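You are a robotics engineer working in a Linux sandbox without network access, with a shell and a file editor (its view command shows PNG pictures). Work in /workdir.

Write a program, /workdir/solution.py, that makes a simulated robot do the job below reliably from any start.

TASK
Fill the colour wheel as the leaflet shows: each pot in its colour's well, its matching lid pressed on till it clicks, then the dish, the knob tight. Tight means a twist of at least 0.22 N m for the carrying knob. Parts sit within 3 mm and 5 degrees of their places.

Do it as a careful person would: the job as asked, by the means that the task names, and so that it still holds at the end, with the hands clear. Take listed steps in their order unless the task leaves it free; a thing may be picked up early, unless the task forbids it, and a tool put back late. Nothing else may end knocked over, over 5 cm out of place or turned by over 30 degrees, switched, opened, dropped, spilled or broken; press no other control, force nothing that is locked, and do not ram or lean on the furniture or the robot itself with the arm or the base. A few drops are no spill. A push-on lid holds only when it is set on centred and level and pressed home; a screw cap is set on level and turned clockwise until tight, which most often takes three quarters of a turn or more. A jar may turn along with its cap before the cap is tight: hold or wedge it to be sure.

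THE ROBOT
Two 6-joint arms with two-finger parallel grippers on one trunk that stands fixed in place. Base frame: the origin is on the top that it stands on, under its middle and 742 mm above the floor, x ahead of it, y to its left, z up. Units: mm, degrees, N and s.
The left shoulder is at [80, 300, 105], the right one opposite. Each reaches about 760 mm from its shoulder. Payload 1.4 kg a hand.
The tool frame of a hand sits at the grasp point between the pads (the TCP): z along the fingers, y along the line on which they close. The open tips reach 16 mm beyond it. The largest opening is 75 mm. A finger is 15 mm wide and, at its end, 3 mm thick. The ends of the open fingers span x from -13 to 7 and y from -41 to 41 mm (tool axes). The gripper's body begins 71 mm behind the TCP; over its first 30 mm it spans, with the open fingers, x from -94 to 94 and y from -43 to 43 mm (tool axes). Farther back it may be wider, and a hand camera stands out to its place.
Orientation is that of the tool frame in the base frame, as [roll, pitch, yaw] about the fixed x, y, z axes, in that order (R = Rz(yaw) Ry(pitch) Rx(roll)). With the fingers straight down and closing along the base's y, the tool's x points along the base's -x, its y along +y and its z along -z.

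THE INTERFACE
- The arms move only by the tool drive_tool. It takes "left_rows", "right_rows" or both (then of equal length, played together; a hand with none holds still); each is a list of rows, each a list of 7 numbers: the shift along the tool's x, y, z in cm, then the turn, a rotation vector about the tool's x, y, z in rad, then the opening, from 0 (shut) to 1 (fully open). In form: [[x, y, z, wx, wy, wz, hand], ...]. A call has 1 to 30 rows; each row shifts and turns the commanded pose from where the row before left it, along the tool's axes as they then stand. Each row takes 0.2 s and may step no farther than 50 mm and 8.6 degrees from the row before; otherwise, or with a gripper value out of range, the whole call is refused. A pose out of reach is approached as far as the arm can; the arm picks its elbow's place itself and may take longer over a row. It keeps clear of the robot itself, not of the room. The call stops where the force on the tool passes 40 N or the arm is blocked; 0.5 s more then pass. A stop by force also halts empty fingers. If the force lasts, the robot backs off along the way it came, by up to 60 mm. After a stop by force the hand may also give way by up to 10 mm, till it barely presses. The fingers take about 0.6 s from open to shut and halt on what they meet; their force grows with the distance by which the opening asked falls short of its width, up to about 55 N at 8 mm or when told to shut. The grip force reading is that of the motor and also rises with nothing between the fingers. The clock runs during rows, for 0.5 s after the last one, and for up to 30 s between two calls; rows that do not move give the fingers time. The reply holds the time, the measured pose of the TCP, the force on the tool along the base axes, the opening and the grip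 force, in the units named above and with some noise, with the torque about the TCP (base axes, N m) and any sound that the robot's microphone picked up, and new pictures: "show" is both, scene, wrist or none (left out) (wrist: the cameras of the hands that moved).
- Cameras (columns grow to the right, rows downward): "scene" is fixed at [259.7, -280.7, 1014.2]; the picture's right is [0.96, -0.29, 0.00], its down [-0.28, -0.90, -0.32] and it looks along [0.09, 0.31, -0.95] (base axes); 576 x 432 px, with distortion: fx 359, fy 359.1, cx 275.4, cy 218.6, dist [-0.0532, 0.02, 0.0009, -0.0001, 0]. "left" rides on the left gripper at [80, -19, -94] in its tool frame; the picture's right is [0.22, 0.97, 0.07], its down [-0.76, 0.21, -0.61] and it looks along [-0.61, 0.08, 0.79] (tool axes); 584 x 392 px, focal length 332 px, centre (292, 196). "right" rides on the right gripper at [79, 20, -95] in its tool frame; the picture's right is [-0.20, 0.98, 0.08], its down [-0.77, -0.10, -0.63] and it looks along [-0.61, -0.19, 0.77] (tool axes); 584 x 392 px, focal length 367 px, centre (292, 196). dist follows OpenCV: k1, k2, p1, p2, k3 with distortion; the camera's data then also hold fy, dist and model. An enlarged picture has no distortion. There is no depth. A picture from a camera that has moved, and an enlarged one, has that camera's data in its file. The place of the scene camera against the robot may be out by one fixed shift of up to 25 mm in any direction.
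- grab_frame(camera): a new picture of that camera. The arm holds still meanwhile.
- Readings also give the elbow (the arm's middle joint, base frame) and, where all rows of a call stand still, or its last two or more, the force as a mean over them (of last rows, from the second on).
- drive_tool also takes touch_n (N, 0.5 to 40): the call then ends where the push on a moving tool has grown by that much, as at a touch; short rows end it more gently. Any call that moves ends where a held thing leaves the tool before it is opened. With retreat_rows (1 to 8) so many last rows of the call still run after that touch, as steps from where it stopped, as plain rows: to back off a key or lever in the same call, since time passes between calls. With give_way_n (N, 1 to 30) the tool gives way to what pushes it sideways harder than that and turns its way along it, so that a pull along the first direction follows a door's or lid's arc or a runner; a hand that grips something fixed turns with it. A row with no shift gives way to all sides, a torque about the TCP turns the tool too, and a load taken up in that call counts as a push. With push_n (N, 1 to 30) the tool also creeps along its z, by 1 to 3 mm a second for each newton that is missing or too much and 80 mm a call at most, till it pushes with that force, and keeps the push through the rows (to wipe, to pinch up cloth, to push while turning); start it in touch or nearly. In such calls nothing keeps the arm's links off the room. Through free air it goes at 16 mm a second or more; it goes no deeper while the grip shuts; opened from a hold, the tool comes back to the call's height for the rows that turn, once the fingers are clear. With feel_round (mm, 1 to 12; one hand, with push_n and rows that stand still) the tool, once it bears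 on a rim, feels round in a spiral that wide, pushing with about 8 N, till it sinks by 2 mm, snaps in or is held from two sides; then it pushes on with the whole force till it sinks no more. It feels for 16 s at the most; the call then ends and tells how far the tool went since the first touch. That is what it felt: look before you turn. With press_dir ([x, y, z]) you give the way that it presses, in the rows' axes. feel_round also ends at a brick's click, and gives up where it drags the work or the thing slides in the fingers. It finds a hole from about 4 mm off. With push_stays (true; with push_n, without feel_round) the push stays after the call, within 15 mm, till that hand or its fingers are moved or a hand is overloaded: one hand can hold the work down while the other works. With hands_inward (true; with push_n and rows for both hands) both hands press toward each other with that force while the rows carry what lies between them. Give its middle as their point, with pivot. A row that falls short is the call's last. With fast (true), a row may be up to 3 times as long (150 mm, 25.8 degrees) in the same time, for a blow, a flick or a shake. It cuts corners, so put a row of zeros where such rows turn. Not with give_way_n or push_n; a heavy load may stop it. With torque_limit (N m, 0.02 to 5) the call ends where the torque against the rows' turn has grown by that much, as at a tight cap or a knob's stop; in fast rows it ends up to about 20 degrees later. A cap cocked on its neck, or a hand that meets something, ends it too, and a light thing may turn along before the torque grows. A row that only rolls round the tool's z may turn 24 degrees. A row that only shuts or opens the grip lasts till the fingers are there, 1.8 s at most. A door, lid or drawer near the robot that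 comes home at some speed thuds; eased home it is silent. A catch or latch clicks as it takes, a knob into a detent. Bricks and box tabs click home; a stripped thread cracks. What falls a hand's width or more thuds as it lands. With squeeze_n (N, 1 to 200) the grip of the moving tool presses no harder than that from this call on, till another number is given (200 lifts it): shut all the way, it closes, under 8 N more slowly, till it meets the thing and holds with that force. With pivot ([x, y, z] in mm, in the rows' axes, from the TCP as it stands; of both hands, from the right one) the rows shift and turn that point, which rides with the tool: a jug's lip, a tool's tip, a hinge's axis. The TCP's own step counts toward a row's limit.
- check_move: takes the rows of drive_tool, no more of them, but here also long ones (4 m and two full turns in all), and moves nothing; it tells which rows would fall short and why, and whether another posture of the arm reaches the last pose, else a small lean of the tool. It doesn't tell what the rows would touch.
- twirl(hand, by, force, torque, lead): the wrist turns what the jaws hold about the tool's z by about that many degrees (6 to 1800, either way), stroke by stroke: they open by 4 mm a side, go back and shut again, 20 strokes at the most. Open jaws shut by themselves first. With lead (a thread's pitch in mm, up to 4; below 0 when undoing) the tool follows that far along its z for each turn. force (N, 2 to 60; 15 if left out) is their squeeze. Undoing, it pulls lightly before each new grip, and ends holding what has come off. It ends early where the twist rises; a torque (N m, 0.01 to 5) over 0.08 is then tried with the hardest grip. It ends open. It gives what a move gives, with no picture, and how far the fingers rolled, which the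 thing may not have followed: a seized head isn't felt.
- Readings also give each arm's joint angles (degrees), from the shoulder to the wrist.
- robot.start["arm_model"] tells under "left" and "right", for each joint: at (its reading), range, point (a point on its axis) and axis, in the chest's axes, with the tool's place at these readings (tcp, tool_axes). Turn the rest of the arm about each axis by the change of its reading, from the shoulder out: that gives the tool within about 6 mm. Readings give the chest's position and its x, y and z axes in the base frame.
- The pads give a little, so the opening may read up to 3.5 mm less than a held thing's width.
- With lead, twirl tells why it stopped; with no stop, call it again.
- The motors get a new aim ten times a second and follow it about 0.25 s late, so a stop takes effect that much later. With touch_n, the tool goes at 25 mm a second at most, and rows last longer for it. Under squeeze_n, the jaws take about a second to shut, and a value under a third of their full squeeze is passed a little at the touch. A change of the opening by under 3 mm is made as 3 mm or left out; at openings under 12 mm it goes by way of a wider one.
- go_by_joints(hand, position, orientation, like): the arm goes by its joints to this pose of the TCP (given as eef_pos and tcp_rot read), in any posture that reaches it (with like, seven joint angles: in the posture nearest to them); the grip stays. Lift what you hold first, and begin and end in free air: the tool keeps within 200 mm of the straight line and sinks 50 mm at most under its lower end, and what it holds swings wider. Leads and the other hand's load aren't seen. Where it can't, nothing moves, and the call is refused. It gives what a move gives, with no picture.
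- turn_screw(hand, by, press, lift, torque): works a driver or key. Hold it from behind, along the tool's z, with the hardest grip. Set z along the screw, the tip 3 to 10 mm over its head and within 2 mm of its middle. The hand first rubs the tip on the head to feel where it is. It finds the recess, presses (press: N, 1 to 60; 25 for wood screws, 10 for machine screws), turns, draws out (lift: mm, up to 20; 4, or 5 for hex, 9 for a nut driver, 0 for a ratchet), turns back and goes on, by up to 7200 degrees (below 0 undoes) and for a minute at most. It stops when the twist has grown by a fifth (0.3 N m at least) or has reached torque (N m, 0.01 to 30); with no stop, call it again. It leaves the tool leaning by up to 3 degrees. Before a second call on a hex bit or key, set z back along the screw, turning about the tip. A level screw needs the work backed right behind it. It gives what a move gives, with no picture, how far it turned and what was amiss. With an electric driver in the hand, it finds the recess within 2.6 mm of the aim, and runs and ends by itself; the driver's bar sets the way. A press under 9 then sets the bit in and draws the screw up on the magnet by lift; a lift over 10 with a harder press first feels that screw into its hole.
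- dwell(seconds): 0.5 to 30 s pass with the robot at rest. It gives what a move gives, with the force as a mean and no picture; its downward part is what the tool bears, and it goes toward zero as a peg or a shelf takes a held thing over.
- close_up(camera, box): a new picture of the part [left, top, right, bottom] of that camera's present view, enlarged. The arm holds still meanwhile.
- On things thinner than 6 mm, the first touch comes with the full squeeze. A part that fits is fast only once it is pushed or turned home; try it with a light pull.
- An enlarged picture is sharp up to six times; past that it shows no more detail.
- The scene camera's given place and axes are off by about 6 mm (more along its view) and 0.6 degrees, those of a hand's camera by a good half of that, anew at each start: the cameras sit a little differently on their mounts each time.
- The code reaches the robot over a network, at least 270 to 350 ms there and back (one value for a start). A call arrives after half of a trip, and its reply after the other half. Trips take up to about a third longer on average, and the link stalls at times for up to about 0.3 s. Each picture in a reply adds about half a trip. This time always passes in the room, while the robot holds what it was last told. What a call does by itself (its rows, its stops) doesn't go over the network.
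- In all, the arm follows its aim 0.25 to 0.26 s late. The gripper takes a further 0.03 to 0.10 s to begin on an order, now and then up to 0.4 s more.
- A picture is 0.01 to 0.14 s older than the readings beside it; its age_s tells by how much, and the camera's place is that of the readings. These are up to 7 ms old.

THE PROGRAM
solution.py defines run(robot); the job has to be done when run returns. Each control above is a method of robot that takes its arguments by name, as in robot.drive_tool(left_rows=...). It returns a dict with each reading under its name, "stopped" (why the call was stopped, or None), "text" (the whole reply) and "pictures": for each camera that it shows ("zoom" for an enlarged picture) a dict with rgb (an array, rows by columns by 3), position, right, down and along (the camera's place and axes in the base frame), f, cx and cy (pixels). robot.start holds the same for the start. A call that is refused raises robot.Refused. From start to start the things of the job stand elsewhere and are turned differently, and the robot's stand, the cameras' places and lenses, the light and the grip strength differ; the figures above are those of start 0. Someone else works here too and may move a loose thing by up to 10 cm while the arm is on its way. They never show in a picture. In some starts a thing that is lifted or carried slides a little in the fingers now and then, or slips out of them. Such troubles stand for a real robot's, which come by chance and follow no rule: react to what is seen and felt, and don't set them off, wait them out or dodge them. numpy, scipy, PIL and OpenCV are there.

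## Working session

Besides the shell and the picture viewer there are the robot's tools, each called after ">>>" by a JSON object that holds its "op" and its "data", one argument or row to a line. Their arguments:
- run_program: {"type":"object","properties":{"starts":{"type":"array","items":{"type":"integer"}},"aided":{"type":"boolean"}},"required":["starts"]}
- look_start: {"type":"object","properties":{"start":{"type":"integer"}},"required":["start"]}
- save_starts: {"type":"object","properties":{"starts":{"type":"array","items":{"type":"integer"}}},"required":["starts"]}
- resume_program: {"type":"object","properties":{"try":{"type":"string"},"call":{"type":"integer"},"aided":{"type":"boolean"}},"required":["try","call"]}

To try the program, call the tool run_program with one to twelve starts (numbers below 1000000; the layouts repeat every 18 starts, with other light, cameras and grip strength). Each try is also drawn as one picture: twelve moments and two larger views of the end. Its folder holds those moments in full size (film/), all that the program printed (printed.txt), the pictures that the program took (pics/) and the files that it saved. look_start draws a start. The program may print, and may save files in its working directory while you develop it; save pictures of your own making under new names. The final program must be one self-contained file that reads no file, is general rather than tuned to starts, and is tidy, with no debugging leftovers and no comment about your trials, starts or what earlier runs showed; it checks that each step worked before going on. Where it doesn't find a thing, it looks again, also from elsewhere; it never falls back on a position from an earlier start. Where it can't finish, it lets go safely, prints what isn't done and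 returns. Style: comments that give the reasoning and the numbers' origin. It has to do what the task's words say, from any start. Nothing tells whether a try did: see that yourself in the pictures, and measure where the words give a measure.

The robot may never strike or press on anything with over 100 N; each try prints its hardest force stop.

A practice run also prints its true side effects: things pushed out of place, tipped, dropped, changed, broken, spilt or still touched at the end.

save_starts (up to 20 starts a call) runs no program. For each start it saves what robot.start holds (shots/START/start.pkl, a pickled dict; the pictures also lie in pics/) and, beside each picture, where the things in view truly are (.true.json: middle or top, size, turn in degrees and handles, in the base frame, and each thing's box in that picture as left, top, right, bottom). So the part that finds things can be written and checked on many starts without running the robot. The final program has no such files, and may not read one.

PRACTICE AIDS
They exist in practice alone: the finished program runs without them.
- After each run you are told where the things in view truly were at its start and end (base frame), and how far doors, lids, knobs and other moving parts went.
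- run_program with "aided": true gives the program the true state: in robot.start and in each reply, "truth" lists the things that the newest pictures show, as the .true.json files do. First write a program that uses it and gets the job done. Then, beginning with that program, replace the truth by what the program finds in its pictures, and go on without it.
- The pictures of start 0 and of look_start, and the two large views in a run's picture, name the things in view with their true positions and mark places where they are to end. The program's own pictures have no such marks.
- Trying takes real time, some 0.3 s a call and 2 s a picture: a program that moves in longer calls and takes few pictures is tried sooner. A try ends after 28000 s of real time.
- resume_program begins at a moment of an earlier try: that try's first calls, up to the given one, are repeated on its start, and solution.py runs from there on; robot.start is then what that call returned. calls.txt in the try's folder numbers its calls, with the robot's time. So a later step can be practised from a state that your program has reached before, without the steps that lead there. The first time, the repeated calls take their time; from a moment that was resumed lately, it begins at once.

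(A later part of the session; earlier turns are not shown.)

```bash
cd /workdir && cat src/b_vision.py src/c_things.py
```

```text
# ---------------------------------------------------------------------------
# Seeing. A thing is measured by sliding the outline of its model onto the edges in a
# hand camera's picture. The scene camera isn't used: the arms often fill its view.
# ---------------------------------------------------------------------------

# A point of an outline. Its tint weighs red, green and blue into a value that rises
# toward "inward"; with a width, the value dips along a line that wide instead, and
# with EITHER_WAY for a width, it may rise or fall.
EITHER_WAY = -1.0
EDGE = np.dtype([("at", float, 3), ("along", float, 3), ("inward", float, 3), ("tint", float, 3), ("width", float)])
AROUND = spoke(np.arange(0, 360, 7.5))
WHITE = np.ones(3) / 3


def edges(at, along, inward, tint, width=0.0):
    made = np.zeros(len(at), EDGE)
    for field, value in zip(EDGE.names, (at, along, inward, tint, width)):
        made[field] = value
    return made


def ring(radius, height, inward, tint, shown=True, width=0.0):
    whole = edges(radius * AROUND + height * Z, np.cross(Z, AROUND), inward, tint, width)
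    return whole[np.broadcast_to(shown, len(whole))]


def carried(pose, outline):
    """An outline, given in this pose's axes, in the outer ones."""
    along, inward = (outline[way] @ pose[:3, :3].T for way in ("along", "inward"))
    return edges(apply(pose, outline["at"]), along, inward, outline["tint"], outline["width"])


def flanks(eye, radius, low, high, tint):
    """The two straight sides of a cylinder's silhouette."""
    heights = np.arange(low + 2, high - 1, 2.5)[:, None] * Z
    half = np.degrees(np.arccos(min(1, radius / max(norm(eye[:2]), 1))))
    sides = [edges(radius * out + heights, Z, -out, tint) for out in spoke(heading(eye) + np.array([-half, half]))]
    return np.concatenate(sides)[:None if half > 45 else 0]


def cylinder_end(eye, radius, height, facing, tint, width=0.0):
    """The arc of a cylinder's silhouette at its end that faces up (1) or down (-1)."""
    near = AROUND @ eye > radius
    if (eye[2] - height) * facing > 0:
        return ring(radius, height, -AROUND, tint, ~near, width)
    return ring(radius, height, -facing * Z, tint, near, width)


def chroma(rgb):
    """Colour less its grey part. Its direction outlasts shade and glare."""
    return rgb - rgb.mean(-1, keepdims=True)


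def hue_tint(degrees):
    return unit(np.cos(np.radians(np.asarray(degrees)[..., None] - [0, 120, 240])))


def sample(image, pixels):
    if not pixels.size:
        return np.zeros(pixels.shape[:2] + image.shape[2:])
    grid = pixels.astype(np.float32)
    return cv2.remap(image, grid[..., 0], grid[..., 1], cv2.INTER_LINEAR, borderMode=cv2.BORDER_REPLICATE)


class View:
    """A picture, its camera's pose, and a mask of where nothing known blocks the sight."""

    def __init__(self, picture, pose, balance):
        self.rgb = (picture["rgb"] * balance).astype(np.float32)
        self.focal = picture["f"]
        self.centre = np.array([picture["cx"], picture["cy"]]) - 0.5  # counted from a pixel's middle
        self.pose = pose
        self.clear = np.zeros(self.rgb.shape[:2], np.float32)
        self.clear[3:-3, 3:-3] = 1

    @property
    def eye(self):
        return self.pose[:3, 3]

    def pixels(self, points):
        ahead = apply(inv(self.pose), points)
        return ahead[..., :2] / np.maximum(ahead[..., 2:], 5) * self.focal + self.centre

    def ground(self, pixel, height):
        """Where a pixel's ray comes down to this height."""
        ray = self.pose[:3, :3] @ np.r_[(pixel - self.centre) / self.focal, 1]
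        return self.eye + ray * (height - self.eye[2]) / min(ray[2], -0.01)

    def sees(self, points):
        return sample(self.clear, self.pixels(points).reshape(1, -1, 2))[0] > 0.5

    def colours(self, points):
        """The colours at those of these points that are in sight."""
        return sample(self.rgb, self.pixels(points)[None])[0][self.sees(points)]

    def behind(self, bodies, border=3):
        """This view with convex bodies, given by their corners, masked out."""
        view = copy.copy(self)
        view.clear = self.clear.copy()
        for corners in bodies:
            if apply(inv(self.pose), corners)[:, 2].max() > 5:
                hull = cv2.convexHull(self.pixels(corners).round().astype(np.int32))
                cv2.fillConvexPoly(view.clear, hull, 0)
                cv2.polylines(view.clear, [hull], True, 0, 2 * border)
        return view

    def hues(self):
        """Each pixel's chroma direction, faded out where it is nearly grey or blocked."""
        rgb = cv2.GaussianBlur(self.rgb, (0, 0), 0.8)
        colour = chroma(rgb)
        # Table, mat and walls stay under 0.25 in this measure of saturation.
        weight = np.clip((norm(colour) / (rgb.max(-1) + 15) - 0.17) / 0.12, 0, 1) * self.clear
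        return unit(colour) * weight[..., None]

    def slid(self, outline, pose, extent):
        """The pose, slid level by up to extent, in which most of the outline parts two different colours."""
        outline = carried(pose, outline[outline["width"] == 0])
        steps = plan_grid(*[np.arange(-extent, extent + 1, 2.5)] * 2, 0).reshape(-1, 1, 3)
        inner, outer = (self.pixels(outline["at"] + steps + depth * outline["inward"]) for depth in (2, -2))
        rises = ((sample(self.rgb, inner) - sample(self.rgb, outer)) * outline["tint"]).sum(-1)
        return shift(steps[(np.tanh(rises / 15) * sample(self.clear, inner)).sum(1).argmax(), 0]) @ pose

    def find(self, outline, pose, reach):
        """Looks for each visible point's edge within reach (mm) across it.

        Gives the points, the pixels of their edges, the normals there, and which were found.
        """
        outline = outline[self.sees(apply(pose, outline["at"]))]
        if not len(outline):
            return np.zeros((0, 3)), np.zeros((0, 2)), np.zeros((0, 2)), np.zeros(0, bool)
        at, width = outline["at"], outline["width"]
        here = self.pixels(apply(pose, at))
        along, inward = (10 * (self.pixels(apply(pose, at + 0.1 * outline[way])) - here) for way in ("along", "inward"))
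        normal = unit(along[:, ::-1] * [1, -1])
        stretch = (normal * inward).sum(1)
        normal[stretch < 0] *= -1
        span = np.clip(reach * self.focal / norm(apply(pose, at) - self.eye), 2, 30)
        # Steps of half a pixel; wide lines get longer ones, so that one filter suits all.
        step = np.maximum(0.5, width * abs(stretch) / 4)
        count = int(2 * span.max()) + 8
        offsets = step[:, None] * np.arange(-count, count + 1)
        rgb = sample(self.rgb, here[:, None] + normal[:, None] * offsets[..., None])
        # Edges are picked by how they look, then placed by the light itself (the picture's gamma undone),
        # since blur shifts their look toward the dark side.
        values = (np.array([rgb, rgb**2.2]) * outline["tint"][:, None]).sum(-1)
        rises = np.where(width[:, None] > 0, 4 * gaussian_filter1d(values, 2, order=2), gaussian_filter1d(values, 1.6, order=1))
        look, light = np.where(width[:, None] == EITHER_WAY, abs(rises), rises)
        peaks = (look == maximum_filter1d(look, 3)) & (abs(offsets) <= span[:, None])
        liking = peaks * look / (1 + (offsets / span[:, None]) ** 2)
        rows, best = np.arange(len(at)), liking[:, 4:-4].argmax(1) + 4
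        best += np.argmax([light[rows, best + k] for k in range(-2, 3)], 0) - 2
        before, peak, after = (light[rows, best + k] for k in (-1, 0, 1))
        between = np.clip(0.5 * (before - after) / np.minimum(before - 2 * peak + after, -1e-6), -1, 1)
        # Grain alone gives responses of up to about 1.
        return at, here + normal * (offsets[rows, best] + between * step)[:, None], normal, liking.max(1) > 1.3


def fit(outline, views, pose, spread, reach):
    """Slides an outline (a function of the camera's place) onto the pictures' edges.

    spread is how far the pose may be out, as (x, y, z, three turns); reach how far off its
    edges are sought at first. Gives the pose, the edge points met and those in sight.
    """
    start = pose
    stiffness = np.diag(np.asarray(spread, float) ** -2.0)
    for span in np.geomspace(reach, 0.8, 3 + int(np.log2(reach))):
        sightings = [(view, *view.find(outline(apply(inv(pose), view.eye)), pose, span)) for view in views]
        for _ in range(4):
            system, pull, met, seen = stiffness.copy(), stiffness @ gap(pose, start), 0, 0
            for view, at, pixels, normal, found in sightings:
                points = apply(pose, at)
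                now = view.pixels(points)
                miss = ((pixels - now) * normal).sum(1)
                depth = np.maximum(apply(inv(view.pose), points)[:, 2], 5)
                slope = np.c_[normal * view.focal, -((now - view.centre) * normal).sum(1)]
                slope = slope / depth[:, None] @ view.pose[:3, :3].T
                jacobian = np.c_[slope, np.radians(np.cross(points - pose[:3, 3], slope))]
                usual = np.maximum(0.6, 0.3 * span * view.focal / depth)
                weight = found / (1 + (miss / usual) ** 2) / usual
                system += jacobian.T * weight @ jacobian
                pull += jacobian.T @ (weight * miss)
                met += (found & (abs(miss) < 1.5 * usual)).sum()
                seen += len(at)
            pose = nudge(pose, np.linalg.solve(system, pull))
    return pose, met, seen


# ---------------------------------------------------------------------------
# The things. Their sizes were measured in close-up pictures; a kit is larger or smaller
# as a whole by a few percent. Each pose lies in the middle of the thing's underside.
# ---------------------------------------------------------------------------

# In the leaflet's order, which runs clockwise round the wheel.
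COLOURS = ("red", "orange", "yellow", "green", "teal", "blue", "purple", "pink")
TINTS = hue_tint([352, 22, 47, 115, 172, 228, 275, 328])
BROWN = hue_tint(16)


class Thing:
    SOLIDS = []  # (radius, foot, top) of the cylinders that it is made of; the first is gripped
    GRIP = 0.0  # how far above its underside the fingertips end
    ENTRY = 0.0  # how far above its place it first meets what it goes onto
    REST = 0.0  # how far above its place it rests until it is pressed or turned home
    PERIOD = 0  # the turn after which it looks the same; 0 if it is round

    def __init__(self, name, tint=WHITE, base=None, seat=(0, 0, 0)):
        self.name, self.tint = name, tint
        self.base, self.seat = base, np.array(seat, float)  # what it goes onto, and where on that
        self.scale = 1.0
        self.pose = None  # None while it is lost or held
        self.last_seen = np.zeros(3)
        self.home = False
        self.fallen = False  # then it may rest on anything, at any slant

    def outline(self, eye):
        outline = np.concatenate(self.sketch(eye / self.scale))
        outline["at"] *= self.scale
        return outline

    @property
    def solids(self):
        return np.array(self.SOLIDS) * self.scale

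    @property
    def width(self):
        return 2 * self.solids[0, 0]

    @property
    def radius(self):
        return self.solids[:, 0].max()

    @property
    def height(self):
        return self.solids[:, 2].max()

    @property
    def place(self):
        """The pose that it is to end in."""
        return self.base.pose @ shift(self.seat * self.scale)

    def lose(self):
        if self.pose is not None:
            self.last_seen = self.pose[:3, 3]
        self.pose, self.home = None, False

    def is_on(self, pose):
        """Whether in this pose it is on its place, if not yet pressed or turned home."""
        offset = (pose - self.place)[:3, 3]
        return norm(offset[:2]) < 5 and offset[2] < self.REST + 3 and angle(pose[:3, 2], Z) < 7

    def squared(self, view, pose):
        """This pose, turned about its axis to match the view."""
        return pose

    def middle(self, pose=None):
        return apply(self.pose if pose is None else pose, self.height / 2 * Z)

    def bodies(self, pose=None):
        rims = [np.r_[radius * AROUND + low * Z, radius * AROUND + high * Z] for radius, low, high in self.solids]
        return [apply(self.pose if pose is None else pose, rim) for rim in rims]

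    def skin(self, eye):
        """Points on its coloured side that face the camera."""
        radius, low, high = self.solids[0]
        facing = spoke(heading(eye) + np.arange(-50, 51, 10))
        return np.concatenate([radius * facing + height * Z for height in np.linspace(low, high, 7)[2:5]])

    def likeness(self, view):
        """How much each pixel looks like it. Neighbouring colours lie 24 degrees of hue apart."""
        hues = view.hues()
        return norm(hues) * np.clip((20 - angle(hues, self.tint)) / 10, 0, 1)


class Pot(Thing):
    SOLIDS = [(19.9, 0, 31), (17.7, 31, 37)]
    GRIP, ENTRY = 18.5, 11.0

    def sketch(self, eye):
        parts = [cylinder_end(eye, 20, 1.4, -1, self.tint), flanks(eye, 20, 1.5, 28, self.tint),
                 ring(19.8, 29, -Z, self.tint, AROUND @ eye > 25), cylinder_end(eye, 17.3, 37, 1, WHITE, EITHER_WAY)]
        if eye[2] > 45:
            # The paint lies 6 below the mouth, whose near rim hides a part of it.
            paint = 16.3 * AROUND + 30.7 * Z
            at_mouth = paint + (eye - paint) * 6.3 / (eye[2] - 30.7)
            parts += [ring(16.3, 30.7, -AROUND, self.tint, norm(at_mouth[:, :2]) < 15.5),
                      ring(16, 36.9, -AROUND, self.tint - WHITE / 2, AROUND @ eye > 16)]
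        if eye[2] < -20:
            parts.append(ring(19.3, 0.3, -AROUND, WHITE, AROUND @ eye > 20, EITHER_WAY))
        return parts


class Lid(Thing):
    SOLIDS = [(21.3, 0, 12.6)]
    GRIP, ENTRY, REST = 2.5, 6.8, 2.0

    def sketch(self, eye):
        return [cylinder_end(eye, 21.5, -0.1, -1, self.tint), flanks(eye, 21.3, 0, 11.8, self.tint),
                cylinder_end(eye, 20.8, 12.3, 1, self.tint)]

    def skin(self, eye):
        return np.concatenate([radius * AROUND[::3] + self.height * Z for radius in (6, 13)])


class Dish(Thing):
    SOLIDS = [(15.3, 0, 23.4), (75, 0, 15.8)]
    GRIP, ENTRY, PERIOD = 13.0, 32.6, 45  # it is held by its hub, above its eight ribs

    def sketch(self, eye):
        parts = [cylinder_end(eye, 74, 4, -1, WHITE)]
        if eye[2] > 30:
            parts += [ring(75, 15.8, -AROUND, WHITE), ring(71.5, 15.8, AROUND, WHITE), ring(4.35, 23.4, AROUND, WHITE)[::2]]
        return parts

    def squared(self, view, pose):
        """The leaflet shows the ribs pointing at the wells. Their tops are thin bright lines."""
        headings = np.arange(0, 360, 0.5)
        pixels = view.pixels(apply(pose, self.scale * (np.arange(30, 60, 3)[:, None, None] * spoke(headings) + 12.5 * Z)))
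        ridges = -gaussian_filter1d(sample(view.rgb, pixels) @ WHITE, 2.5, order=2, mode="wrap")
        ridges *= minimum_filter1d(sample(view.clear, pixels), 15, mode="wrap")
        return pose @ turn(Z, headings[ridges.sum(0).reshape(8, -1).sum(0).argmax()])

    def likeness(self, view):
        """Table and wall may be as white as it is, but they have no ribs and rim."""
        light = cv2.GaussianBlur(view.rgb, (0, 0), 1).min(-1)
        lines = view.clear * (cv2.morphologyEx(light, cv2.MORPH_TOPHAT, np.ones((9, 9))) > 18)
        white = view.clear * np.clip((light - 70) / 40, 0, 1) * (norm(chroma(view.rgb)) < 0.15 * light)
        return white * np.minimum(cv2.GaussianBlur(lines * white, (0, 0), 10) / 0.05, 1)


class Knob(Thing):
    SOLIDS = [(17.8, 6, 27.4), (12, 0, 6)]
    GRIP, ENTRY, REST = 9.0, 9.2, 6.9

    def sketch(self, eye):
        parts = [cylinder_end(eye, 17.3, 6.2, -1, self.tint), flanks(eye, 17.5, 6, 26, self.tint),
                 cylinder_end(eye, 16.6, 27.6, 1, self.tint)]
        if eye[2] > 40:
            # Its top is lighter or darker than its side, as the light falls.
            parts.append(ring(16.1, 27.6, -AROUND, WHITE, AROUND @ eye > 25, EITHER_WAY))
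        return parts

    def likeness(self, view):
        """Brown is a dark, dull orange."""
        rgb = cv2.GaussianBlur(view.rgb, (0, 0), 1.2)
        strength = norm(chroma(rgb)) / (rgb.max(-1) + 15)
        dull = np.clip((strength - 0.12) / 0.08, 0, 1) * np.clip((160 - rgb.max(-1)) / 40, 0, 1)
        return view.clear * dull * np.clip((22 - angle(chroma(rgb), BROWN)) / 10, 0, 1)


class Wheel(Thing):
    FACE, WELL_FLOOR, COLLAR, STUD = 26.7, 15.7, 67.7, 100.3
    WELLS = 81.5 * spoke(-45 * np.arange(8))
    SOLIDS = [(111, 0, FACE), (17, FACE, COLLAR), (5, COLLAR, STUD)]

    def sketch(self, eye):
        parts = []
        for k, tint in enumerate(TINTS):
            well = ring(21.3, self.FACE, AROUND, tint)[::2]
            well["at"] += self.WELLS[k]
            border, rim = spoke(22.5 - 45 * k), spoke(np.arange(-18, 19, 3) - 45 * k)
            line = np.arange(32, 105, 5)[:, None] * border + self.FACE * Z
            parts += [well, edges(line, border, np.cross(Z, border), unit(tint + TINTS[k - 1]), 2.0),
                      edges(108.4 * rim + self.FACE * Z, np.cross(Z, rim), -rim, tint)]
        return parts

    def sector(self, k):
        """The corners of the kth colour's part of the face."""
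        return apply(self.pose, self.scale * (np.r_[111 * spoke(np.linspace(-23, 23, 5) - 45 * k), [0 * Z]] + self.FACE * Z))

    def spot(self, view, around, extent, turns):
        """Matches the sectors' hues in a plan of the picture; gives the best pose near around."""
        wide, near = np.arange(-extent - 108, extent + 109, 4), np.arange(-108, 109, 4)
        hues = sample(view.hues(), view.pixels(apply(around, plan_grid(wide, wide, self.FACE))))
        face = plan_grid(near, near, 0)
        matches = []
        for yaw in turns:
            sector = np.round((yaw - heading(face)) / 45).astype(int) % 8
            in_well = norm(face - apply(turn(Z, yaw), self.WELLS)[sector]) < 21
            painted = (norm(face) > 25) & (norm(face) < 107) & ~in_well
            pattern = painted[..., None] * (TINTS[sector] - TINTS.mean(0))
            likeness = cv2.matchTemplate(hues, pattern.astype(np.float32), cv2.TM_CCORR)
            i, j = np.unravel_index(likeness.argmax(), likeness.shape)
            matches.append((likeness.max(), 4 * i - extent, 4 * j - extent, yaw))
        _, x, y, yaw = max(matches)
        return around @ shift([x, y, 0]) @ turn(Z, yaw)
```

```bash
cd /workdir && cat src/e_scene.py
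```

```text
# ---------------------------------------------------------------------------
# The scene. Its origin is where the wheel first stands, on top of the mat.
# ---------------------------------------------------------------------------

TABLE = -11.3  # the mat's thickness
SURE = 0.45  # a true outline meets edges along 0.6 to 0.9 of its length, a false one along up to 0.4


def box_distance(beyond):
    """Signed distance to a box, from how far a point lies beyond each pair of its sides."""
    return norm(np.maximum(beyond, 0)) + np.minimum(beyond.max(-1), 0)


def cylinder_distance(points, radius, low, high):
    heights = points[..., 2]
    return box_distance(np.stack([np.hypot(points[..., 0], points[..., 1]) - radius, np.maximum(low - heights, heights - high)], -1))


def convincing(met, seen):
    """The share of an outline that met edges, marked down where little of it was in sight."""
    return met / (seen + 12)


class Scene:
    def __init__(self, arms):
        self.arms = arms
        self.wheel = wheel = Wheel("wheel")
        wheel.pose = np.eye(4)
        self.pots = [Pot(f"{colour} pot", tint, wheel, well + Wheel.WELL_FLOOR * Z)
                     for colour, tint, well in zip(COLOURS, TINTS, Wheel.WELLS)]
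        self.lids = [Lid(f"{colour} lid", pot.tint, pot, 30.2 * Z) for colour, pot in zip(COLOURS, self.pots)]
        self.dish = Dish("dish", 3 * WHITE, wheel, Wheel.COLLAR * Z)
        self.knob = Knob("knob", BROWN - 0.45 * WHITE, self.dish, 23.4 * Z)
        self.parts = [*self.pots, *self.lids, self.dish, self.knob]
        self.sightings = []
        self.blocked = []  # spots on the mat that turned out not to be free
        self.chance = np.random.default_rng(0)
        self.mat = np.eye(4)
        self.mat_half = np.array([180.0, 370])
        self.wall = 380.0
        # The robot's base frame. Until the wheel is seen, the origin is the middle of the arms' reach.
        self.stand = shift(-450 * X)
        for arm in arms:
            arm.foot = self.stand @ arm.mount

    def standing_about(self, but=()):
        return [thing for thing in (self.wheel, *self.parts) if thing.pose is not None and thing not in but]

    def unblocked(self, view, thing, pose):
        """The view with whatever stands between the camera and this thing masked out."""
        if thing is self.wheel:
            return view.behind(thing.bodies(pose)[1:] + [body for other in self.standing_about([thing]) for body in other.bodies()])
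        distance = norm(thing.middle(pose) - view.eye)
        bodies = [body for other in self.standing_about([thing]) for body in other.bodies()
                  if norm(body.mean(0) - view.eye) < distance]
        disc, *post = self.wheel.bodies()
        if norm((pose - self.wheel.pose)[:2, 3]) < self.wheel.radius:
            bodies = [body for body in bodies if not np.array_equal(body, disc)]
        return view.behind(bodies, 2)

    def other(self, arm):
        return self.arms[arm is self.arms[0]]

    def measure(self, thing, view, pose, spread, reach):
        """A thing's pose as this view has it, fitted from a guess, and how convincing it is."""
        view = self.unblocked(view, thing, pose)
        pose, met, seen = fit(thing.outline, [view], pose, spread, reach)
        return pose, convincing(met, seen) - self.off_colour(thing, view, pose)

    def off_colour(self, thing, view, pose):
        """A mark-down for a pot or lid whose colour comes nearer to that of another."""
        if thing is self.dish:
            return 0.15  # having no colour, it finds false edges more easily
        colours = view.colours(apply(pose, thing.skin(apply(inv(pose), view.eye))))
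        if thing is self.knob or not len(colours):
            return 0
        apart = angle(chroma(np.median(colours, 0)), np.array([thing.tint] + [pot.tint for pot in self.pots]))
        return max(apart[0] - apart.min(), apart[0] - 20) / 50

    def in_sight(self, thing, view, pose):
        """What shows of the outline of the wheel or of a thing on it."""
        outline = thing.outline(apply(inv(pose), view.eye))
        points = apply(pose, outline["at"])
        proud = apply(inv(self.wheel.pose), points)[:, 2] > Wheel.FACE * thing.scale - 0.5
        return outline[proud & self.unblocked(view, thing, pose).sees(points)]

    def measure_together(self, things, view, spread, reach):
        """The pose of the first of these things, by all of them as one body, and how convincing it is."""
        pose = things[0].pose
        outline = np.concatenate([carried(inv(pose) @ thing.pose, self.in_sight(thing, view, thing.pose)) for thing in things])
        pose, met, seen = fit(lambda eye: outline, [view], pose, spread, reach)
        return pose, convincing(met, seen)

    def move_wheel(self, pose):
        """What is on the wheel goes with it."""
        change = pose @ inv(self.wheel.pose)
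        for thing in [self.wheel] + [part for part in self.parts if part.home]:
            thing.pose = change @ thing.pose

    # --- Calibration ---

    def sight_wheel(self, view, extent, turns=(0,)):
        """The wheel's pose as this view has it, sought within extent of the known one, or None."""
        pose = self.wheel.spot(view, self.wheel.pose, extent, turns)
        pose, met, seen = fit(self.wheel.outline, [self.unblocked(view, self.wheel, pose)], pose, [20] * 3 + [5] * 3, 10)
        return pose if met > 100 and convincing(met, seen) > 0.6 else None

    def add_sighting(self, view, pose):
        outline = self.wheel.outline(view.eye)[::2]
        at, pixels, normal, found = self.unblocked(view, self.wheel, pose).find(outline, pose, 0.8)
        good = found & (norm(pixels - view.pixels(apply(pose, at))) < 1)
        self.sightings.append((view, at[good] / self.wheel.scale, pixels[good], normal[good]))

    def calibrate(self):
        """Fits the joints' offsets, the feet, the cameras' seats and the kit's size to the sightings."""
        arm_doubt = np.r_[0.1, [2.5] * 5, [6] * 3, [1.5] * 3, [0.4] * 3, [0.35] * 3]
        doubt = np.r_[0.03, [40] * 3, 1, 1, 8, arm_doubt, arm_doubt]

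        def misses(guess):
            values = guess * doubt
            for thing in (self.wheel, *self.parts):
                thing.scale = 1 + values[0]
            for arm, (offsets, foot, camera) in zip(self.arms, values[7:].reshape(2, 3, 6)):
                arm.offsets, arm.camera = offsets, nudge(np.eye(4), camera) @ arm.bracket
                arm.foot = nudge(nudge(self.stand, values[1:7]) @ arm.mount, foot)
                views = [sighting[0] for sighting in self.sightings if sighting[0].arm is arm]
                for view, tool in zip(views, arm.pose(np.array([view.q for view in views] + [arm.q]))):
                    view.pose = tool @ arm.camera
            # A picture's edges share the joints' play, so each counts as if it were 8 px out.
            return np.concatenate([guess] + [((view.pixels(at * self.wheel.scale) - pixels) * normal).sum(1) / 8
                                             for view, at, pixels, normal in self.sightings])

        left = misses(least_squares(misses, 0 * doubt, ftol=1e-4).x)
        return 8 * left[len(doubt):].std()

    def learn_colours(self, views):
        """Takes each camera's colour cast from the wheel's white middle, and the hues from its sectors."""
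        def colour(views, points):
            points = (points + Wheel.FACE * Z) * self.wheel.scale
            views = [self.unblocked(view, self.wheel, self.wheel.pose) for view in views]
            return np.median(np.concatenate([view.colours(points) for view in views]), 0)

        for arm in self.arms:
            own = [view for view in views if view.arm is arm]
            white = colour(own, 21 * AROUND)
            arm.balance = white.mean() / white
            for view in own:
                view.rgb *= arm.balance
        for pot, lid, well in zip(self.pots, self.lids, Wheel.WELLS):
            pot.tint = lid.tint = unit(chroma(colour(views, 0.6 * well + 6 * AROUND)))

    # --- The mat and the wall ---

    def measure_room(self, views):
        """Finds the mat's sides, where dark turns to light, and the foot of the wall on the left."""
        views = [view.behind(self.wheel.bodies()) for view in views]

        def steps(yaw, ranges, half_length, height):
            """The median step in log brightness across each line that lies square to this heading."""
            points = apply(turn(Z, yaw), plan_grid(ranges, np.arange(-half_length, half_length, 6), height))
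            rises = []
            for view in views:
                pixels = view.pixels(points)
                good = (sample(view.clear, pixels) > 0.9) & (angle(view.eye - points, Z) < 62)
                rise = gaussian_filter1d(np.log(sample(view.rgb, pixels)[..., 0] + 10), 3, axis=0, order=1, mode="nearest")
                rises.append(np.ma.array(rise, mask=~minimum_filter1d(good, 11, axis=0)))
            rises = np.ma.concatenate(rises, 1)
            return np.ma.median(rises, 1).filled(0) * (rises.count(1) > 12)

        for k, (ranges, half_length) in enumerate([(np.arange(150.0, 215), 330), (np.arange(330.0, 440), 160)]):
            strength = sum(np.sqrt(steps(90 * k + yaw, ranges, half_length, 0).clip(0)) for yaw in (0, 180))
            note("mat", ranges[strength.argmax()], strength.max())
            if strength.max() < 0.1:
                return False
            self.mat_half[k] = ranges[strength.argmax()]
        # The wall brightens where it rises from the gap behind the table; by touch, it is 2 to 8 farther.
        # A wall that doesn't show is taken to begin right behind the mat.
        ranges = self.mat_half[1] + np.arange(20, 120)
        strength = steps(90, ranges, 200, TABLE)
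        peaks = (strength == maximum_filter1d(strength, 7)) & (strength > 0.5 * strength.max())
        self.wall = ranges[peaks.argmax()] + 2
        note("wall", self.wall, ranges[peaks], (100 * strength[peaks]).round(1))
        return True

    def off_mat(self, points):
        return box_distance(abs(apply(inv(self.mat), points)[..., :2]) - self.mat_half)

    def clearance(self, centres, radii, but=(), more=()):
        """The least gap between these balls and the room, the things and more cylinders."""
        on_mat = apply(inv(self.mat), centres)
        x, y, z = np.moveaxis(on_mat, -1, 0)
        # Fingertips have to come within 3 mm of the floor, so it is counted 6 farther off.
        floor = 6 + np.minimum(z - TABLE, box_distance(abs(on_mat + 50 * Z) - [*self.mat_half, 50]))
        # The leaflet stands behind the mat and leans back by over 25 degrees.
        leaflet = 0.9 * (self.mat_half[0] + 15 - x) + 0.42 * z
        gaps = np.min([floor, leaflet, self.wall - y], 0)
        cylinders = [(thing.pose, *solid) for thing in self.standing_about(but) for solid in thing.solids]
        cylinders += [(self.stand, 60, 0, 1000), *more] + [part for arm in self.arms for part in arm.stump()]
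        for pose, radius, low, high in cylinders:
            near = norm(centres - pose[:3, 3]) < radii + np.hypot(radius, max(high, -low)) + 50
            gaps[near] = np.minimum(gaps[near], cylinder_distance(apply(inv(pose), centres[near]), radius, low, high))
        return (gaps - radii).min(-1)

    def room(self, arm, q, width=None, but=()):
        """The clearance of an arm in these postures while the other is at its station.

        With a width it is that of the bare hand so far open, else of the hand as it is.
        """
        other = self.other(arm)
        centres, radii = arm.balls(q, width or max(arm.width, arm.opening), width is None)
        hand = apply(inv(arm.foot @ links(q)[0]), centres[..., :-4, :])
        upper_arm = (cylinder_distance(hand, 44, -40, UPPER_ARM) - radii[:-4]).min(-1)
        return np.minimum(upper_arm, self.clearance(centres, radii, but, other.limbs(other.station)))

    # --- Finding loose things ---

    def rests(self, thing, spot):
        """The ways that a thing can rest about this spot, as (pose, spread, handicap)."""
        def posed(height, axis):
            return standing(np.r_[spot[:2], height], axis) @ shift(-thing.height / 2 * Z)

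        ways = []
        if thing.fallen:
            axes = [Z, -Z] + [axis + rise * Z for rise in (2, 0.7, 0) for axis in AROUND[::6]]
            ways += [(posed(spot[2], axis), [15] * 6, 0.1) for axis in axes]
        if norm(spot[:2] - self.wheel.pose[:2, 3]) < self.wheel.radius:
            return ways
        beyond = self.off_mat(spot)
        floors = [0.0] * int(beyond < 15) + [TABLE] * int(beyond > thing.radius - 15)
        ways += [(posed(floor + thing.height / 2, Z), [15, 15, 1.5, 0.5, 0.5, 1], 0) for floor in floors]
        if -12 < beyond < thing.radius + 20:
            # Over the mat's edge it leans by 17 to 29 degrees, with its rim on the table.
            outward = unit(np.array([self.off_mat(spot + way) - beyond for way in np.eye(3)]))
            ways.append((posed(TABLE + 0.37 * thing.radius + 0.46 * thing.height, Z + 0.4 * outward), [15, 15, 2, 5, 5, 1], 0.02))
        if isinstance(thing, (Pot, Knob)):
            ways += [(posed(floor + thing.radius, axis), [15, 15, 2, 2, 2, 30], 0.06) for floor in floors for axis in AROUND[::6]]
        return ways

    def reading(self, thing, views, spot):
        """The merit and pose of the way to rest at this spot that the nearest views agree on best."""
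        about, rim = shift(spot * [1, 1, 0]), spot + thing.radius * AROUND
        views = [self.unblocked(view, thing, about) for view in views if view.sees(rim).mean() > 0.5]
        views = sorted(views, key=lambda view: norm(view.eye - spot) / (0.01 + view.sees(rim).mean()))[:4]
        best, fits = 0, [(0, about)]
        for k, view in enumerate(views):
            if k > 1 and best > SURE + 0.15:
                break
            for pose, spread, handicap in self.rests(thing, spot):
                pose = view.slid(thing.outline(apply(inv(pose), view.eye)), pose, 12 + 0.4 * thing.radius)
                pose, met, seen = fit(thing.outline, [view], pose, spread, 8)
                merit = convincing(met, seen) - handicap - self.off_colour(thing, view, pose)
                best = max(best, merit)
                if merit > SURE - 0.15:
                    others = [fit(thing.outline, [other], pose, [4, 4, 1.5, 1, 1, 2], 6)[1:] for other in views if other is not view]
                    fits.append((merit + sum(convincing(*counts) - handicap for counts in others), pose))
        return best, max(fits, key=lambda result: result[0])[1]

    def spots(self, thing, views):
        """The likeliest places of a thing, from plans of where the pictures show its colour."""
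        far, side = self.mat_half + 30
        ground = apply(self.mat, plan_grid(np.arange(-far - 200, far, 4), np.arange(-side - 60, side + 60, 4), 14))
        grids = np.array([ground + rise * Z for rise in ((0, 15, 30, 45, 60, 75) if thing.fallen else (0,))])
        alike = self.wheel.bodies()
        if thing.fallen:
            alike = [body for other in self.standing_about() if other.tint is thing.tint for body in other.bodies()]
            alike += [self.wheel.sector(k) for k, pot in enumerate(self.pots) if pot.tint is thing.tint]
        views = [view.behind(alike) for view in views]
        likenesses = [thing.likeness(view).astype(np.float32) for view in views]
        layers = []
        for grid in grids:
            total, count = 0, 0.3
            for view, likeness in zip(views, likenesses):
                pixels = view.pixels(grid)
                steep = np.clip((65 - angle(view.eye - grid, Z)) / 25, 0, 1)
                total = total + steep * sample(likeness, pixels)
                count = count + steep * sample(view.clear, pixels)
            near, around = (cv2.GaussianBlur(total / count, (0, 0), thing.radius / k) for k in (8, 3))
            layers.append(near - around)
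        blobs = np.max(layers, 0)
        peaks = (blobs == cv2.dilate(blobs, np.ones((11, 11)))) & (blobs > 0.08)
        spots = grids[(np.argmax(layers, 0)[peaks], *np.nonzero(peaks))][np.argsort(-blobs[peaks])[:5]]
        # On its own colour it doesn't stand out.
        return [*spots, thing.middle(thing.place) + 6 * Z] if thing.fallen else spots

    def identify(self, things, views):
        """Gives those of these things that show in the views their poses, one thing to a site."""
        found = [(*self.reading(thing, views, spot), k) for k, thing in enumerate(things) for spot in self.spots(thing, views)]
        found = [reading for reading in found if reading[0] > SURE]
        sites = [(thing.middle(), thing.radius) for thing in self.standing_about([self.wheel])]
        known, poses = len(sites), {}
        gains = np.zeros((len(things), known + len(found)))
        for merit, pose, k in sorted(found, key=lambda reading: -reading[0]):
            sites.append((things[k].middle(pose), things[k].radius))
            site = next(n for n, (middle, radius) in enumerate(sites) if norm(middle - sites[-1][0]) < 0.6 * (radius + things[k].radius))
            if site < len(sites) - 1:
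                sites.pop()
            if site >= known and not gains[k, site]:
                gains[k, site], poses[k, site] = merit - SURE, pose
        for k, site in zip(*linear_sum_assignment(gains, maximize=True)):
            things[k].pose = poses.get((k, site))
            things[k].merit = gains[k, site] + SURE

    def refresh(self, view):
        """Measures the loose things close to the camera anew; those that have gone are lost."""
        for thing in self.standing_about([self.wheel]):
            if thing.home or norm(thing.middle() - view.eye) > 250:
                continue
            if self.unblocked(view, thing, thing.pose).sees(thing.bodies()[0]).mean() > 0.75:
                pose, merit = self.measure(thing, view, thing.pose, [10, 10, 2, 3, 3, 10], 10)
                merit, pose = max((merit + 0.05, pose), self.reading(thing, [view], thing.middle()), key=lambda result: result[0])
                note("   see", thing.name, merit, gap(thing.pose, pose)[:3], "at", pose[:3, 3], "tilt", angle(pose[:3, 2], Z))
                if merit > SURE:
                    thing.pose = pose
                else:
                    thing.lose()
        self.identify([thing for thing in self.parts if thing.pose is None], [view])
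```

```bash
cd /workdir && cat src/f_plan.py src/g_survey.py
```

```text
# ---------------------------------------------------------------------------
# Planning: how to get somewhere, how to hold a thing and where to look from.
# ---------------------------------------------------------------------------

HOVER = 40.0  # from this far above a grasp the fingertips clear a pot by about 20
# How the fingers may slant against a thing's axis. Beyond -34 and 56 from the upright, the
# gripper's body or the camera comes down to the mat; the rest are for things that lie.
PITCHES = np.array([-132, -90, -78, -64, -48, -34, -22, -10, 0, 10, 18, 26, 34, 42, 50, 56, 68, 80, 90, 102, 116, 132, 140, 143, 146])


def shortfall(value, wanted, usual):
    """A cost that is 1 where a value falls short by the usual amount."""
    return (np.maximum(wanted - value, 0) / usual) ** 2


def raised(tool, rise):
    """Tool pose(s) drawn back upward, square to the line on which the fingers close."""
    closing = tool[..., :3, 1]
    return shift(rise * unit(Z - closing[..., 2:] * closing)) @ tool


def skirting(scene, arm, postures, veer, near_side):
    """These postures, shifted so that the load goes round the wheel: the short way, or by the robot's side.

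    It enters and leaves along a spoke that veers off the nearest by so many degrees.
    """
    tools = arm.pose(postures)
    clear = scene.wheel.radius + arm.load.radius + 15
    straight = (tools @ arm.hold - scene.wheel.pose)[:, :3, 3]
    start, end = straight[0], straight[-1]
    middle = -clear * X if near_side else (start + end) / 2
    first, last = (point if norm(point[:2]) > clear else point[2] * Z + clear * spoke(heading(point) + veer * np.sign(np.cross(point, middle)[2]))
                   for point in (start, end))
    between = np.r_[np.linspace(first, middle, 200), np.linspace(middle, last, 200)]
    between[:, :2] = unit(between[:, :2]) * np.maximum(norm(between[:, :2]), clear)[:, None]
    between[60:-60, 2] = min(start[2], end[2])
    way = np.r_[[start], between, [end]]
    way = resampled(way, norm(np.diff(way, axis=0)), np.linspace(0, 1, len(postures)))
    return arm.posture(shift(way - straight) @ tools)


def route(scene, arm, goal):
    """Postures to a goal: all joints turn evenly, and the shoulder lifts the hand over what is in the way.

    A load is carried no higher than need be, and clear of the parts that are already in place.
    """
    even = np.linspace(arm.q, goal, 41)
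    bulge = np.sin(np.linspace(0, np.pi, 41))[:, None] * np.eye(6)[0]
    courses = [skirting(scene, arm, even, veer, near_side) for veer in (10, 30, 50) for near_side in (False, True)
               if arm.load in scene.pots + scene.lids]
    courses = [course for course in courses if leeway(course).min() > 0 and course[:, 2].min() > 38]
    courses += [even + detour * bulge for detour in (0, -12, 12, -30, 30)]
    columns = np.r_[[0] * 20, 0:41, [40] * 20]
    lifts = np.arange(21)
    ways = []
    for course in courses:
        grid = course[:, None] - 1.5 * lifts[:, None] * np.eye(6)[1]
        room = scene.room(arm, grid)
        centres, radii = arm.balls(grid, arm.width, True)
        # Below 50 mm it could meet a pot that someone has moved.
        costs = shortfall(room, 28, 4) + shortfall((centres[..., 2] - radii).min(-1), 55, 8) + 0.1 * lifts
        costs += shortfall(norm(links(grid)[3][..., :2, 3]), 110, 5)  # over its foot the swing is ill defined
        totals = [np.where(lifts == 0, 0, np.inf)]
        for column in columns:
            totals.append(minimum_filter1d(totals[-1], 3) + costs[column])
        chosen = [0]
        for total in totals[-2:0:-1]:
            chosen.insert(0, np.where(abs(lifts - chosen[0]) <= 1, total, np.inf).argmin())
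        ways.append((room[columns, chosen].min() - min(room[0, 0], room[-1, 0], 15), grid[columns, chosen]))
        if ways[-1][0] > -2:
            break
    spare, path = max(ways, key=lambda way: way[0])
    note("  route", arm.side, goal.round(), "spare", spare, len(ways), len(courses)) if len(ways) > 1 or arm.load and len(courses) < 6 else None
    if spare < -8:
        raise Trouble("there is no free way for the arm")
    return paced(path)


def travel(scene, arm, goal):
    """Takes the other arm to its station, then this one to a posture."""
    other = scene.other(arm)
    moves = [(other, other.station)] if abs(other.q - other.station).max() > 8 else []
    for mover, posture in moves + [(arm, goal)]:
        if mover.play(route(scene, mover, posture))["stopped"]:
            raise Trouble("the arm was stopped on its way")
        if abs(mover.q - posture).max() > 4:
            note("  off by", mover.q - posture)
            mover.play(paced(np.linspace(mover.q, posture)))


def grasps(thing, lean=0.0):
    """Tool poses against a thing, one for each pitch, with the fingertips at its GRIP height."""
    pitches = np.radians(PITCHES)
    heights = thing.GRIP * thing.scale + 4.5 * abs(np.cos(pitches)) + 6 * abs(np.sin(pitches))
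    heights[abs(PITCHES) > 125] = 8  # from beyond its foot, for a pot that lies with its mouth to the wall
    return shift(heights[:, None] * Z) @ turn(X, lean) @ turn(Y, -PITCHES) @ DOWN @ shift(-PAD)


def awkwardness(scene, arm, thing, tools, width):
    """The cost of coming down to each of these tool poses; infinite where it can't be done."""
    q = arm.posture(np.array([raised(tools, rise) for rise in (0, 12, 25, HOVER)]))
    slack = leeway(q).min(0)
    likely = (slack > 0) & (angle(tools[..., :3, 2], -Z) < 66)
    room = np.zeros(slack.shape)
    if likely.any():
        room[likely] = scene.room(arm, q[:, likely], width, [thing]).min(0)
    _, _, elbow, _, side, roll = np.moveaxis(q.min(0), -1, 0)
    # With the elbow nearly stretched, the readings are up to 15 mm farther out than the calibration knows.
    cost = shortfall(room, 12, 3.5) + shortfall(slack, 8, 4) + shortfall(elbow, 63, 8) + (side / 40) ** 2 + (roll / 120) ** 2
    # Pressed from a steep angle, a thing twists in the fingers.
    pitch, lean = (angle(tools[..., :3, axis], Z) - 90 for axis in (0, 1))
    cost += ((pitch - 12) / 28) ** 2 + (lean / 28) ** 2
    # The wheel's post shouldn't stand between the camera and the fingers.
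    sight = apply(inv(scene.wheel.pose) @ tools, np.linspace(arm.camera[:3, 3], PAD, 8)[:5])
    cost += shortfall(cylinder_distance(sight, 0, 0, Wheel.COLLAR + 10).min(-1), 45, 18)
    # Over the wheel, the camera has to look down on its face.
    over_wheel = norm((tools - scene.wheel.pose)[..., :2, 3]) < scene.wheel.radius
    cost += over_wheel * shortfall(pitch, -5, 6)
    for posture in arm.shunned:
        cost += 8 * np.exp(-(norm(q[0] - posture) / 20) ** 2)
    return np.where(room > 1, cost, np.inf)


def best_headings(scene, arm, thing, pose, holds, width, period=0):
    """For each grasp, the cost and tool pose at the best heading round the thing's axis."""
    tools = pose @ turn(Z, np.arange(0, 360, period or 10)) @ holds[:, None]
    costs = awkwardness(scene, arm, thing, tools, width)
    if thing is scene.knob and thing.is_on(pose):
        # It has to be turned through 80 degrees at least, and a steep grasp won't carry the torque.
        costs = maximum_filter1d(costs, 9, mode="wrap") + shortfall(-angle(tools[..., :3, 2], -Z), -20, 4)
    # Among equals, stay with what the arm is already poised for.
    costs += np.minimum(abs(arm.posture(raised(tools, HOVER)) - arm.q).max(-1) / 12, 1)
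    return costs.min(1), tools[np.arange(len(holds)), costs.argmin(1)]


def free_spots(scene, thing):
    """Poses on the mat, well apart and as roomy as can be, where a thing can be stood to be taken anew."""
    far, side = scene.mat_half - thing.radius - 25
    spots = apply(scene.mat, plan_grid(np.arange(-far, far, 20), np.arange(-side, side, 20), 0)).reshape(-1, 3)
    room = np.min([norm(spots - other.pose[:3, 3]) - other.radius for other in scene.standing_about([thing])], 0)
    for spot in scene.blocked:
        room[norm(spots - spot) < 70] = 0
    poses = []
    while room.max() > thing.radius + 15 and len(poses) < 10:
        poses.append(shift(spots[room.argmax()]))
        room[norm(spots - spots[room.argmax()]) < 90] = 0
    return poses


def tipped(thing, spot, tilt):
    """The poses of a thing that touches this spot with that tilt, to all sides."""
    pose = turn(Y, tilt) @ shift(-thing.height / 2 * Z)
    lowest = np.concatenate(thing.bodies(pose))[:, 2].min()
    return spot @ turn(Z, np.arange(0, 360, 45 if tilt else 360)) @ shift(-lowest * Z) @ pose


def plan_carry(scene, thing, holder=None, anew=False):
    """The next leg of a thing's way to its place: (arm, tool pose, pose of the thing there).

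    The tool pose is that for taking it or, given the arm that holds it, for putting it down. Where no
    one grasp suits both ends, or with anew, the way leads over the mat, where either arm takes it anew.
    """
    wide, narrow = thing.width + 16, thing.width + 10

    def options(pose, width, lean=0):
        rated = [best_headings(scene, arm, thing, pose, grasps(thing, lean), width) for arm in scene.arms]
        return tuple(np.concatenate(part) for part in zip(*rated))

    if not holder:
        # A thing that is taken askew rights itself between the pads, or else when it is put down.
        leans = np.array([0, -12, 12, -24, 24])
        costs, tools = map(np.array, zip(*(options(thing.pose, wide + abs(lean) / 4, lean) for lean in leans)))
        costs += (leans[:, None] / 6) ** 2
        taking, tools = costs.min(0), tools[costs.argmin(0), np.arange(costs.shape[1])]
    # For each stop and each grasp, the costs of arriving there and of leaving.
    stops, arriving = [thing.place], [options(thing.place, narrow)[0]]
    leaving = list(arriving)
    spots = free_spots(scene, thing)
    # Stops are added until the way is cheap enough. Let go at 20 degrees, a thing drops onto its foot.
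    for tilt, enough in [(None, 10), (0, 20), (20, 35), (90, np.inf)]:
        for k, spot in enumerate(spots * (tilt is not None)):
            for stop in tipped(thing, spot, tilt):
                stops.append(stop)
                arriving.append(options(stop, narrow)[0])
                leaving.append(arriving[1 + k] + 3 if tilt == 20 else arriving[-1])
        legs = (np.array(leaving)[:, None] + arriving).min(-1) + 4
        onward = np.r_[0, np.minimum(legs[1:, 0], 100)]
        onward = np.minimum(onward, (legs + onward).min(1))
        onward[0] = np.inf if anew else 0
        if holder:
            hold = inv(holder.hold)[None]
            costs, tools = zip(*(best_headings(scene, holder, thing, stop, hold, narrow, thing.PERIOD) for stop in stops))
            totals = np.array(costs) + onward[:, None]
        else:
            totals = taking + arriving + onward[:, None]
        if totals.min() < enough:
            break
    note("  plan", thing.name, "held" if holder else "", "cost", totals.min(), "direct", totals[0].min(), "stops", len(stops))
    if np.isinf(totals.min()):
        if not holder:
            thing.lose()  # it may have been misread
        raise Trouble(f"the {thing.name} is out of the hands' reach")
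    stop, choice = np.unravel_index(totals.argmin(), totals.shape)
    if holder:
        return holder, tools[stop][0], stops[stop]
    return scene.arms[choice // len(PITCHES)], tools[choice], stops[stop]


def lookouts(scene, arm, points):
    """Free postures over the mat, drawn at random, and how well each shows each point (0 to 1)."""
    postures = scene.chance.uniform([-85, -25, 60, 50, -25, -105], [85, 42, 125, 82, 25, 105], (4000, 6))
    heights = arm.pose(postures)[:, 2, 3]
    postures = postures[(heights > 125) & (heights < 270)]
    postures = postures[scene.room(arm, postures) > 40]
    cameras = arm.pose(postures) @ arm.camera
    blank = arm.view(arm.robot.start["pictures"][arm.side])
    shown = sample(cv2.erode(blank.clear, np.ones((41, 41))), blank.pixels(apply(blank.pose @ inv(cameras), points)))
    rays = cameras[:, None, :3, 3] - points
    return postures, shown * np.clip((62 - angle(rays, Z)) / 20, 0, 1) * np.clip((560 - norm(rays)) / 200, 0, 1)


# ---------------------------------------------------------------------------
# Looking round.
# ---------------------------------------------------------------------------


def first_sighting(scene, arm):
    """Swings the arm inward, its fingers 200 mm above the table, until the wheel shows."""
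    inward = -np.sign(arm.mount[1, 3])
    for swing in (30, 50, 10, 70):
        arm.play(paced(np.linspace(arm.q, [inward * swing, 0, 80, 83, 0, 0])))
        view = arm.look()
        pose = scene.sight_wheel(view, 280, range(0, 360, 5))
        if pose is not None:
            if not scene.sightings:
                scene.stand = inv(shift(pose[:3, 3]) @ turn(Z, heading(pose[:3, 0]))) @ scene.stand
            scene.add_sighting(view, pose)
            scene.calibrate()
            return view
    raise Trouble("the wheel was not found")


def study_wheel(scene, arm):
    """Views of the wheel from postures that differ as much as they can."""
    views = [first_sighting(scene, arm)]
    for _ in range(5):
        postures, shown = lookouts(scene, arm, Wheel.WELLS + Wheel.FACE * Z)
        novelty = np.min([norm((postures - view.q) * [1.5, 1.5, 1.5, 1, 1, 0.5]) for view in views], 0)
        travel(scene, arm, postures[np.argmax(novelty * (shown.mean(1) > 0.6 * shown.mean(1).max()))])
        views.append(arm.look())
        pose = scene.sight_wheel(views[-1], 80)
        if pose is not None:
            scene.add_sighting(views[-1], pose)
            scene.calibrate()
    return views


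def sweep(scene, arm, points, most):
    """Yields views until all these points have shown well, most of them twice."""
    postures, shown = lookouts(scene, arm, points)
    wanting = np.ones(len(points))
    for _ in range(most):
        gains = shown @ wanting**2
        if gains.max() < 0.012 * len(points):
            return
        travel(scene, arm, postures[gains.argmax()])
        wanting *= 1 - 0.75 * shown[gains.argmax()]
        shown[norm(postures - postures[gains.argmax()]) < 25] = 0
        yield arm.look()


def own_half(scene, arm):
    """Points on an arm's half of the mat and on the table round it."""
    far, side = scene.mat_half + 60
    points = plan_grid(np.arange(-far, far - 20, 25), np.sign(arm.mount[1, 3]) * np.arange(-25, side, 25), 10).reshape(-1, 3)
    points = apply(scene.mat, points)
    return points[norm(points - scene.wheel.pose[:3, 3]) > scene.wheel.radius]


def survey(scene):
    """Calibrates both arms, measures the mat and finds the parts."""
    for arm in scene.arms:
        arm.play(paced(np.linspace(arm.q, PARKED)))
    views = []
    for arm in scene.arms:
        own = study_wheel(scene, arm)
        for view in sweep(scene, arm, own_half(scene, arm), 7):
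            own.append(view)
            pose = scene.sight_wheel(view, 20)
            if pose is not None:
                scene.add_sighting(view, pose)
        arm.find_fingers(own)
        travel(scene, arm, PARKED)
        views += own
    error = scene.calibrate()
    note("calibrated", error, "scale", 150 * scene.wheel.scale, len(views), len(scene.sightings))
    for view in views:
        view.pose = view.arm.pose(view.q) @ view.arm.camera
    scene.learn_colours(views)
    while not scene.measure_room(views):
        if len(views) > 45:
            raise Trouble("the mat's edges were not found")
        views += [view for arm in scene.arms for view in sweep(scene, arm, own_half(scene, arm), 7)]
    scene.identify(scene.parts, views)
    for arm in scene.arms:
        missing = [part for part in scene.parts if part.pose is None]
        note("missing", [part.name for part in missing]) if missing else None
        if missing:
            views += sweep(scene, arm, own_half(scene, arm), 7)
            scene.identify(missing, views)
    snapshot("survey", scene, views)


def find_wheel(scene, view):
    """Brings the wheel's pose up to date from a view of it and of what is on it. Gives how far it had moved."""
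    before = level(scene.wheel.pose)
    together = [scene.wheel] + [part for part in scene.parts if part.home]
    for extent in (0, 140):
        scene.move_wheel(scene.wheel.spot(view, before, extent, range(-30, 31, 5)) if extent else before)
        fits = [scene.measure_together(together, view, [15, 15, 4, 0.6, 0.6, 2], reach) for reach in (5, 10, 20)]
        pose, merit = max(fits, key=lambda result: result[1])
        note("   wheel", gap(before, pose), merit)
        moved = norm((pose - before)[:2, 3])
        found = merit > (SURE if moved > 6 else 0.3)  # it takes less to show that it has stayed
        scene.move_wheel(pose if found else before)
        shot("wheel", view, [(t, t.pose) for t in together[::-1]])
        if found:
            return moved
    raise Trouble("the wheel is not where it was")


def sits(scene, thing, view):
    """Whether this view shows a thing in its place. It tells little along the line of sight."""
    known, thing.pose = thing.pose, thing.place
    pose, merit = scene.measure_together([thing], view, [2, 2, 2, 3, 3, 1], 5)
    thing.pose = known
    merit -= scene.off_colour(thing, scene.unblocked(view, thing, pose), pose)
    step = gap(thing.place, pose)
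    across = norm(np.cross(step[:3], unit(pose[:3, 3] - view.eye)))
    note("  check", thing.name, step, merit, across)
    shot("check", scene.unblocked(view, thing, pose), [(thing, pose)])
    # An empty well comes up to 0.37 as a pot, a bare pot to 0.24 as a lid.
    return merit > (0.48 if thing in scene.pots else 0.33) and across < 3 and norm(step[3:5]) < 5


def inspect(scene, things):
    """Looks at the wheel from several sides. Gives those of these things that never show in their places."""
    for arm in sorted(scene.arms, key=lambda arm: -norm(arm.q - PARKED)):
        for view in sweep(scene, arm, apply(scene.wheel.pose, Wheel.WELLS + 50 * Z), 3):
            try:
                find_wheel(scene, view)
            except Trouble:
                continue
            things = [thing for thing in things if not sits(scene, thing, view)]
            if not things:
                return things
    return things


def search(scene, thing):
    """Looks for a lost thing: first about where it was last seen, then everywhere."""
    if norm((thing.last_seen - thing.place[:3, 3])[:2]) < 50:
        thing.fallen = bool(inspect(scene, [thing]))
        if not thing.fallen:
            thing.pose = thing.place
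            return
    around = plan_grid(np.arange(-100, 101, 25), np.arange(-100, 101, 25), 15).reshape(-1, 3) + thing.last_seen * [1, 1, 0]
    arms = sorted(scene.arms, key=lambda arm: abs(norm(arm.foot[:3, 3] - thing.last_seen) - 330))
    views = []
    for arm, points, most in [(arms[0], around, 3)] + [(arm, own_half(scene, arm), 7) for arm in arms]:
        views += sweep(scene, arm, points, most)
        scene.identify([part for part in scene.parts if part.pose is None], views)
        snapshot("search", scene, views)
        note(" search", thing.name, len(views), None if thing.pose is None else (thing.merit, thing.pose[:3, 3], angle(thing.pose[:3, 2], Z)))
        if thing.pose is not None:
            return
    # It may have toppled, or have been taken for another thing, so all are told apart anew.
    thing.fallen = True
    loose = [part for part in scene.parts if not part.home]
    for part in loose:
        part.lose()
    scene.identify(loose, views)
    if thing.pose is None:
        raise Trouble(f"the {thing.name} was not found")
```

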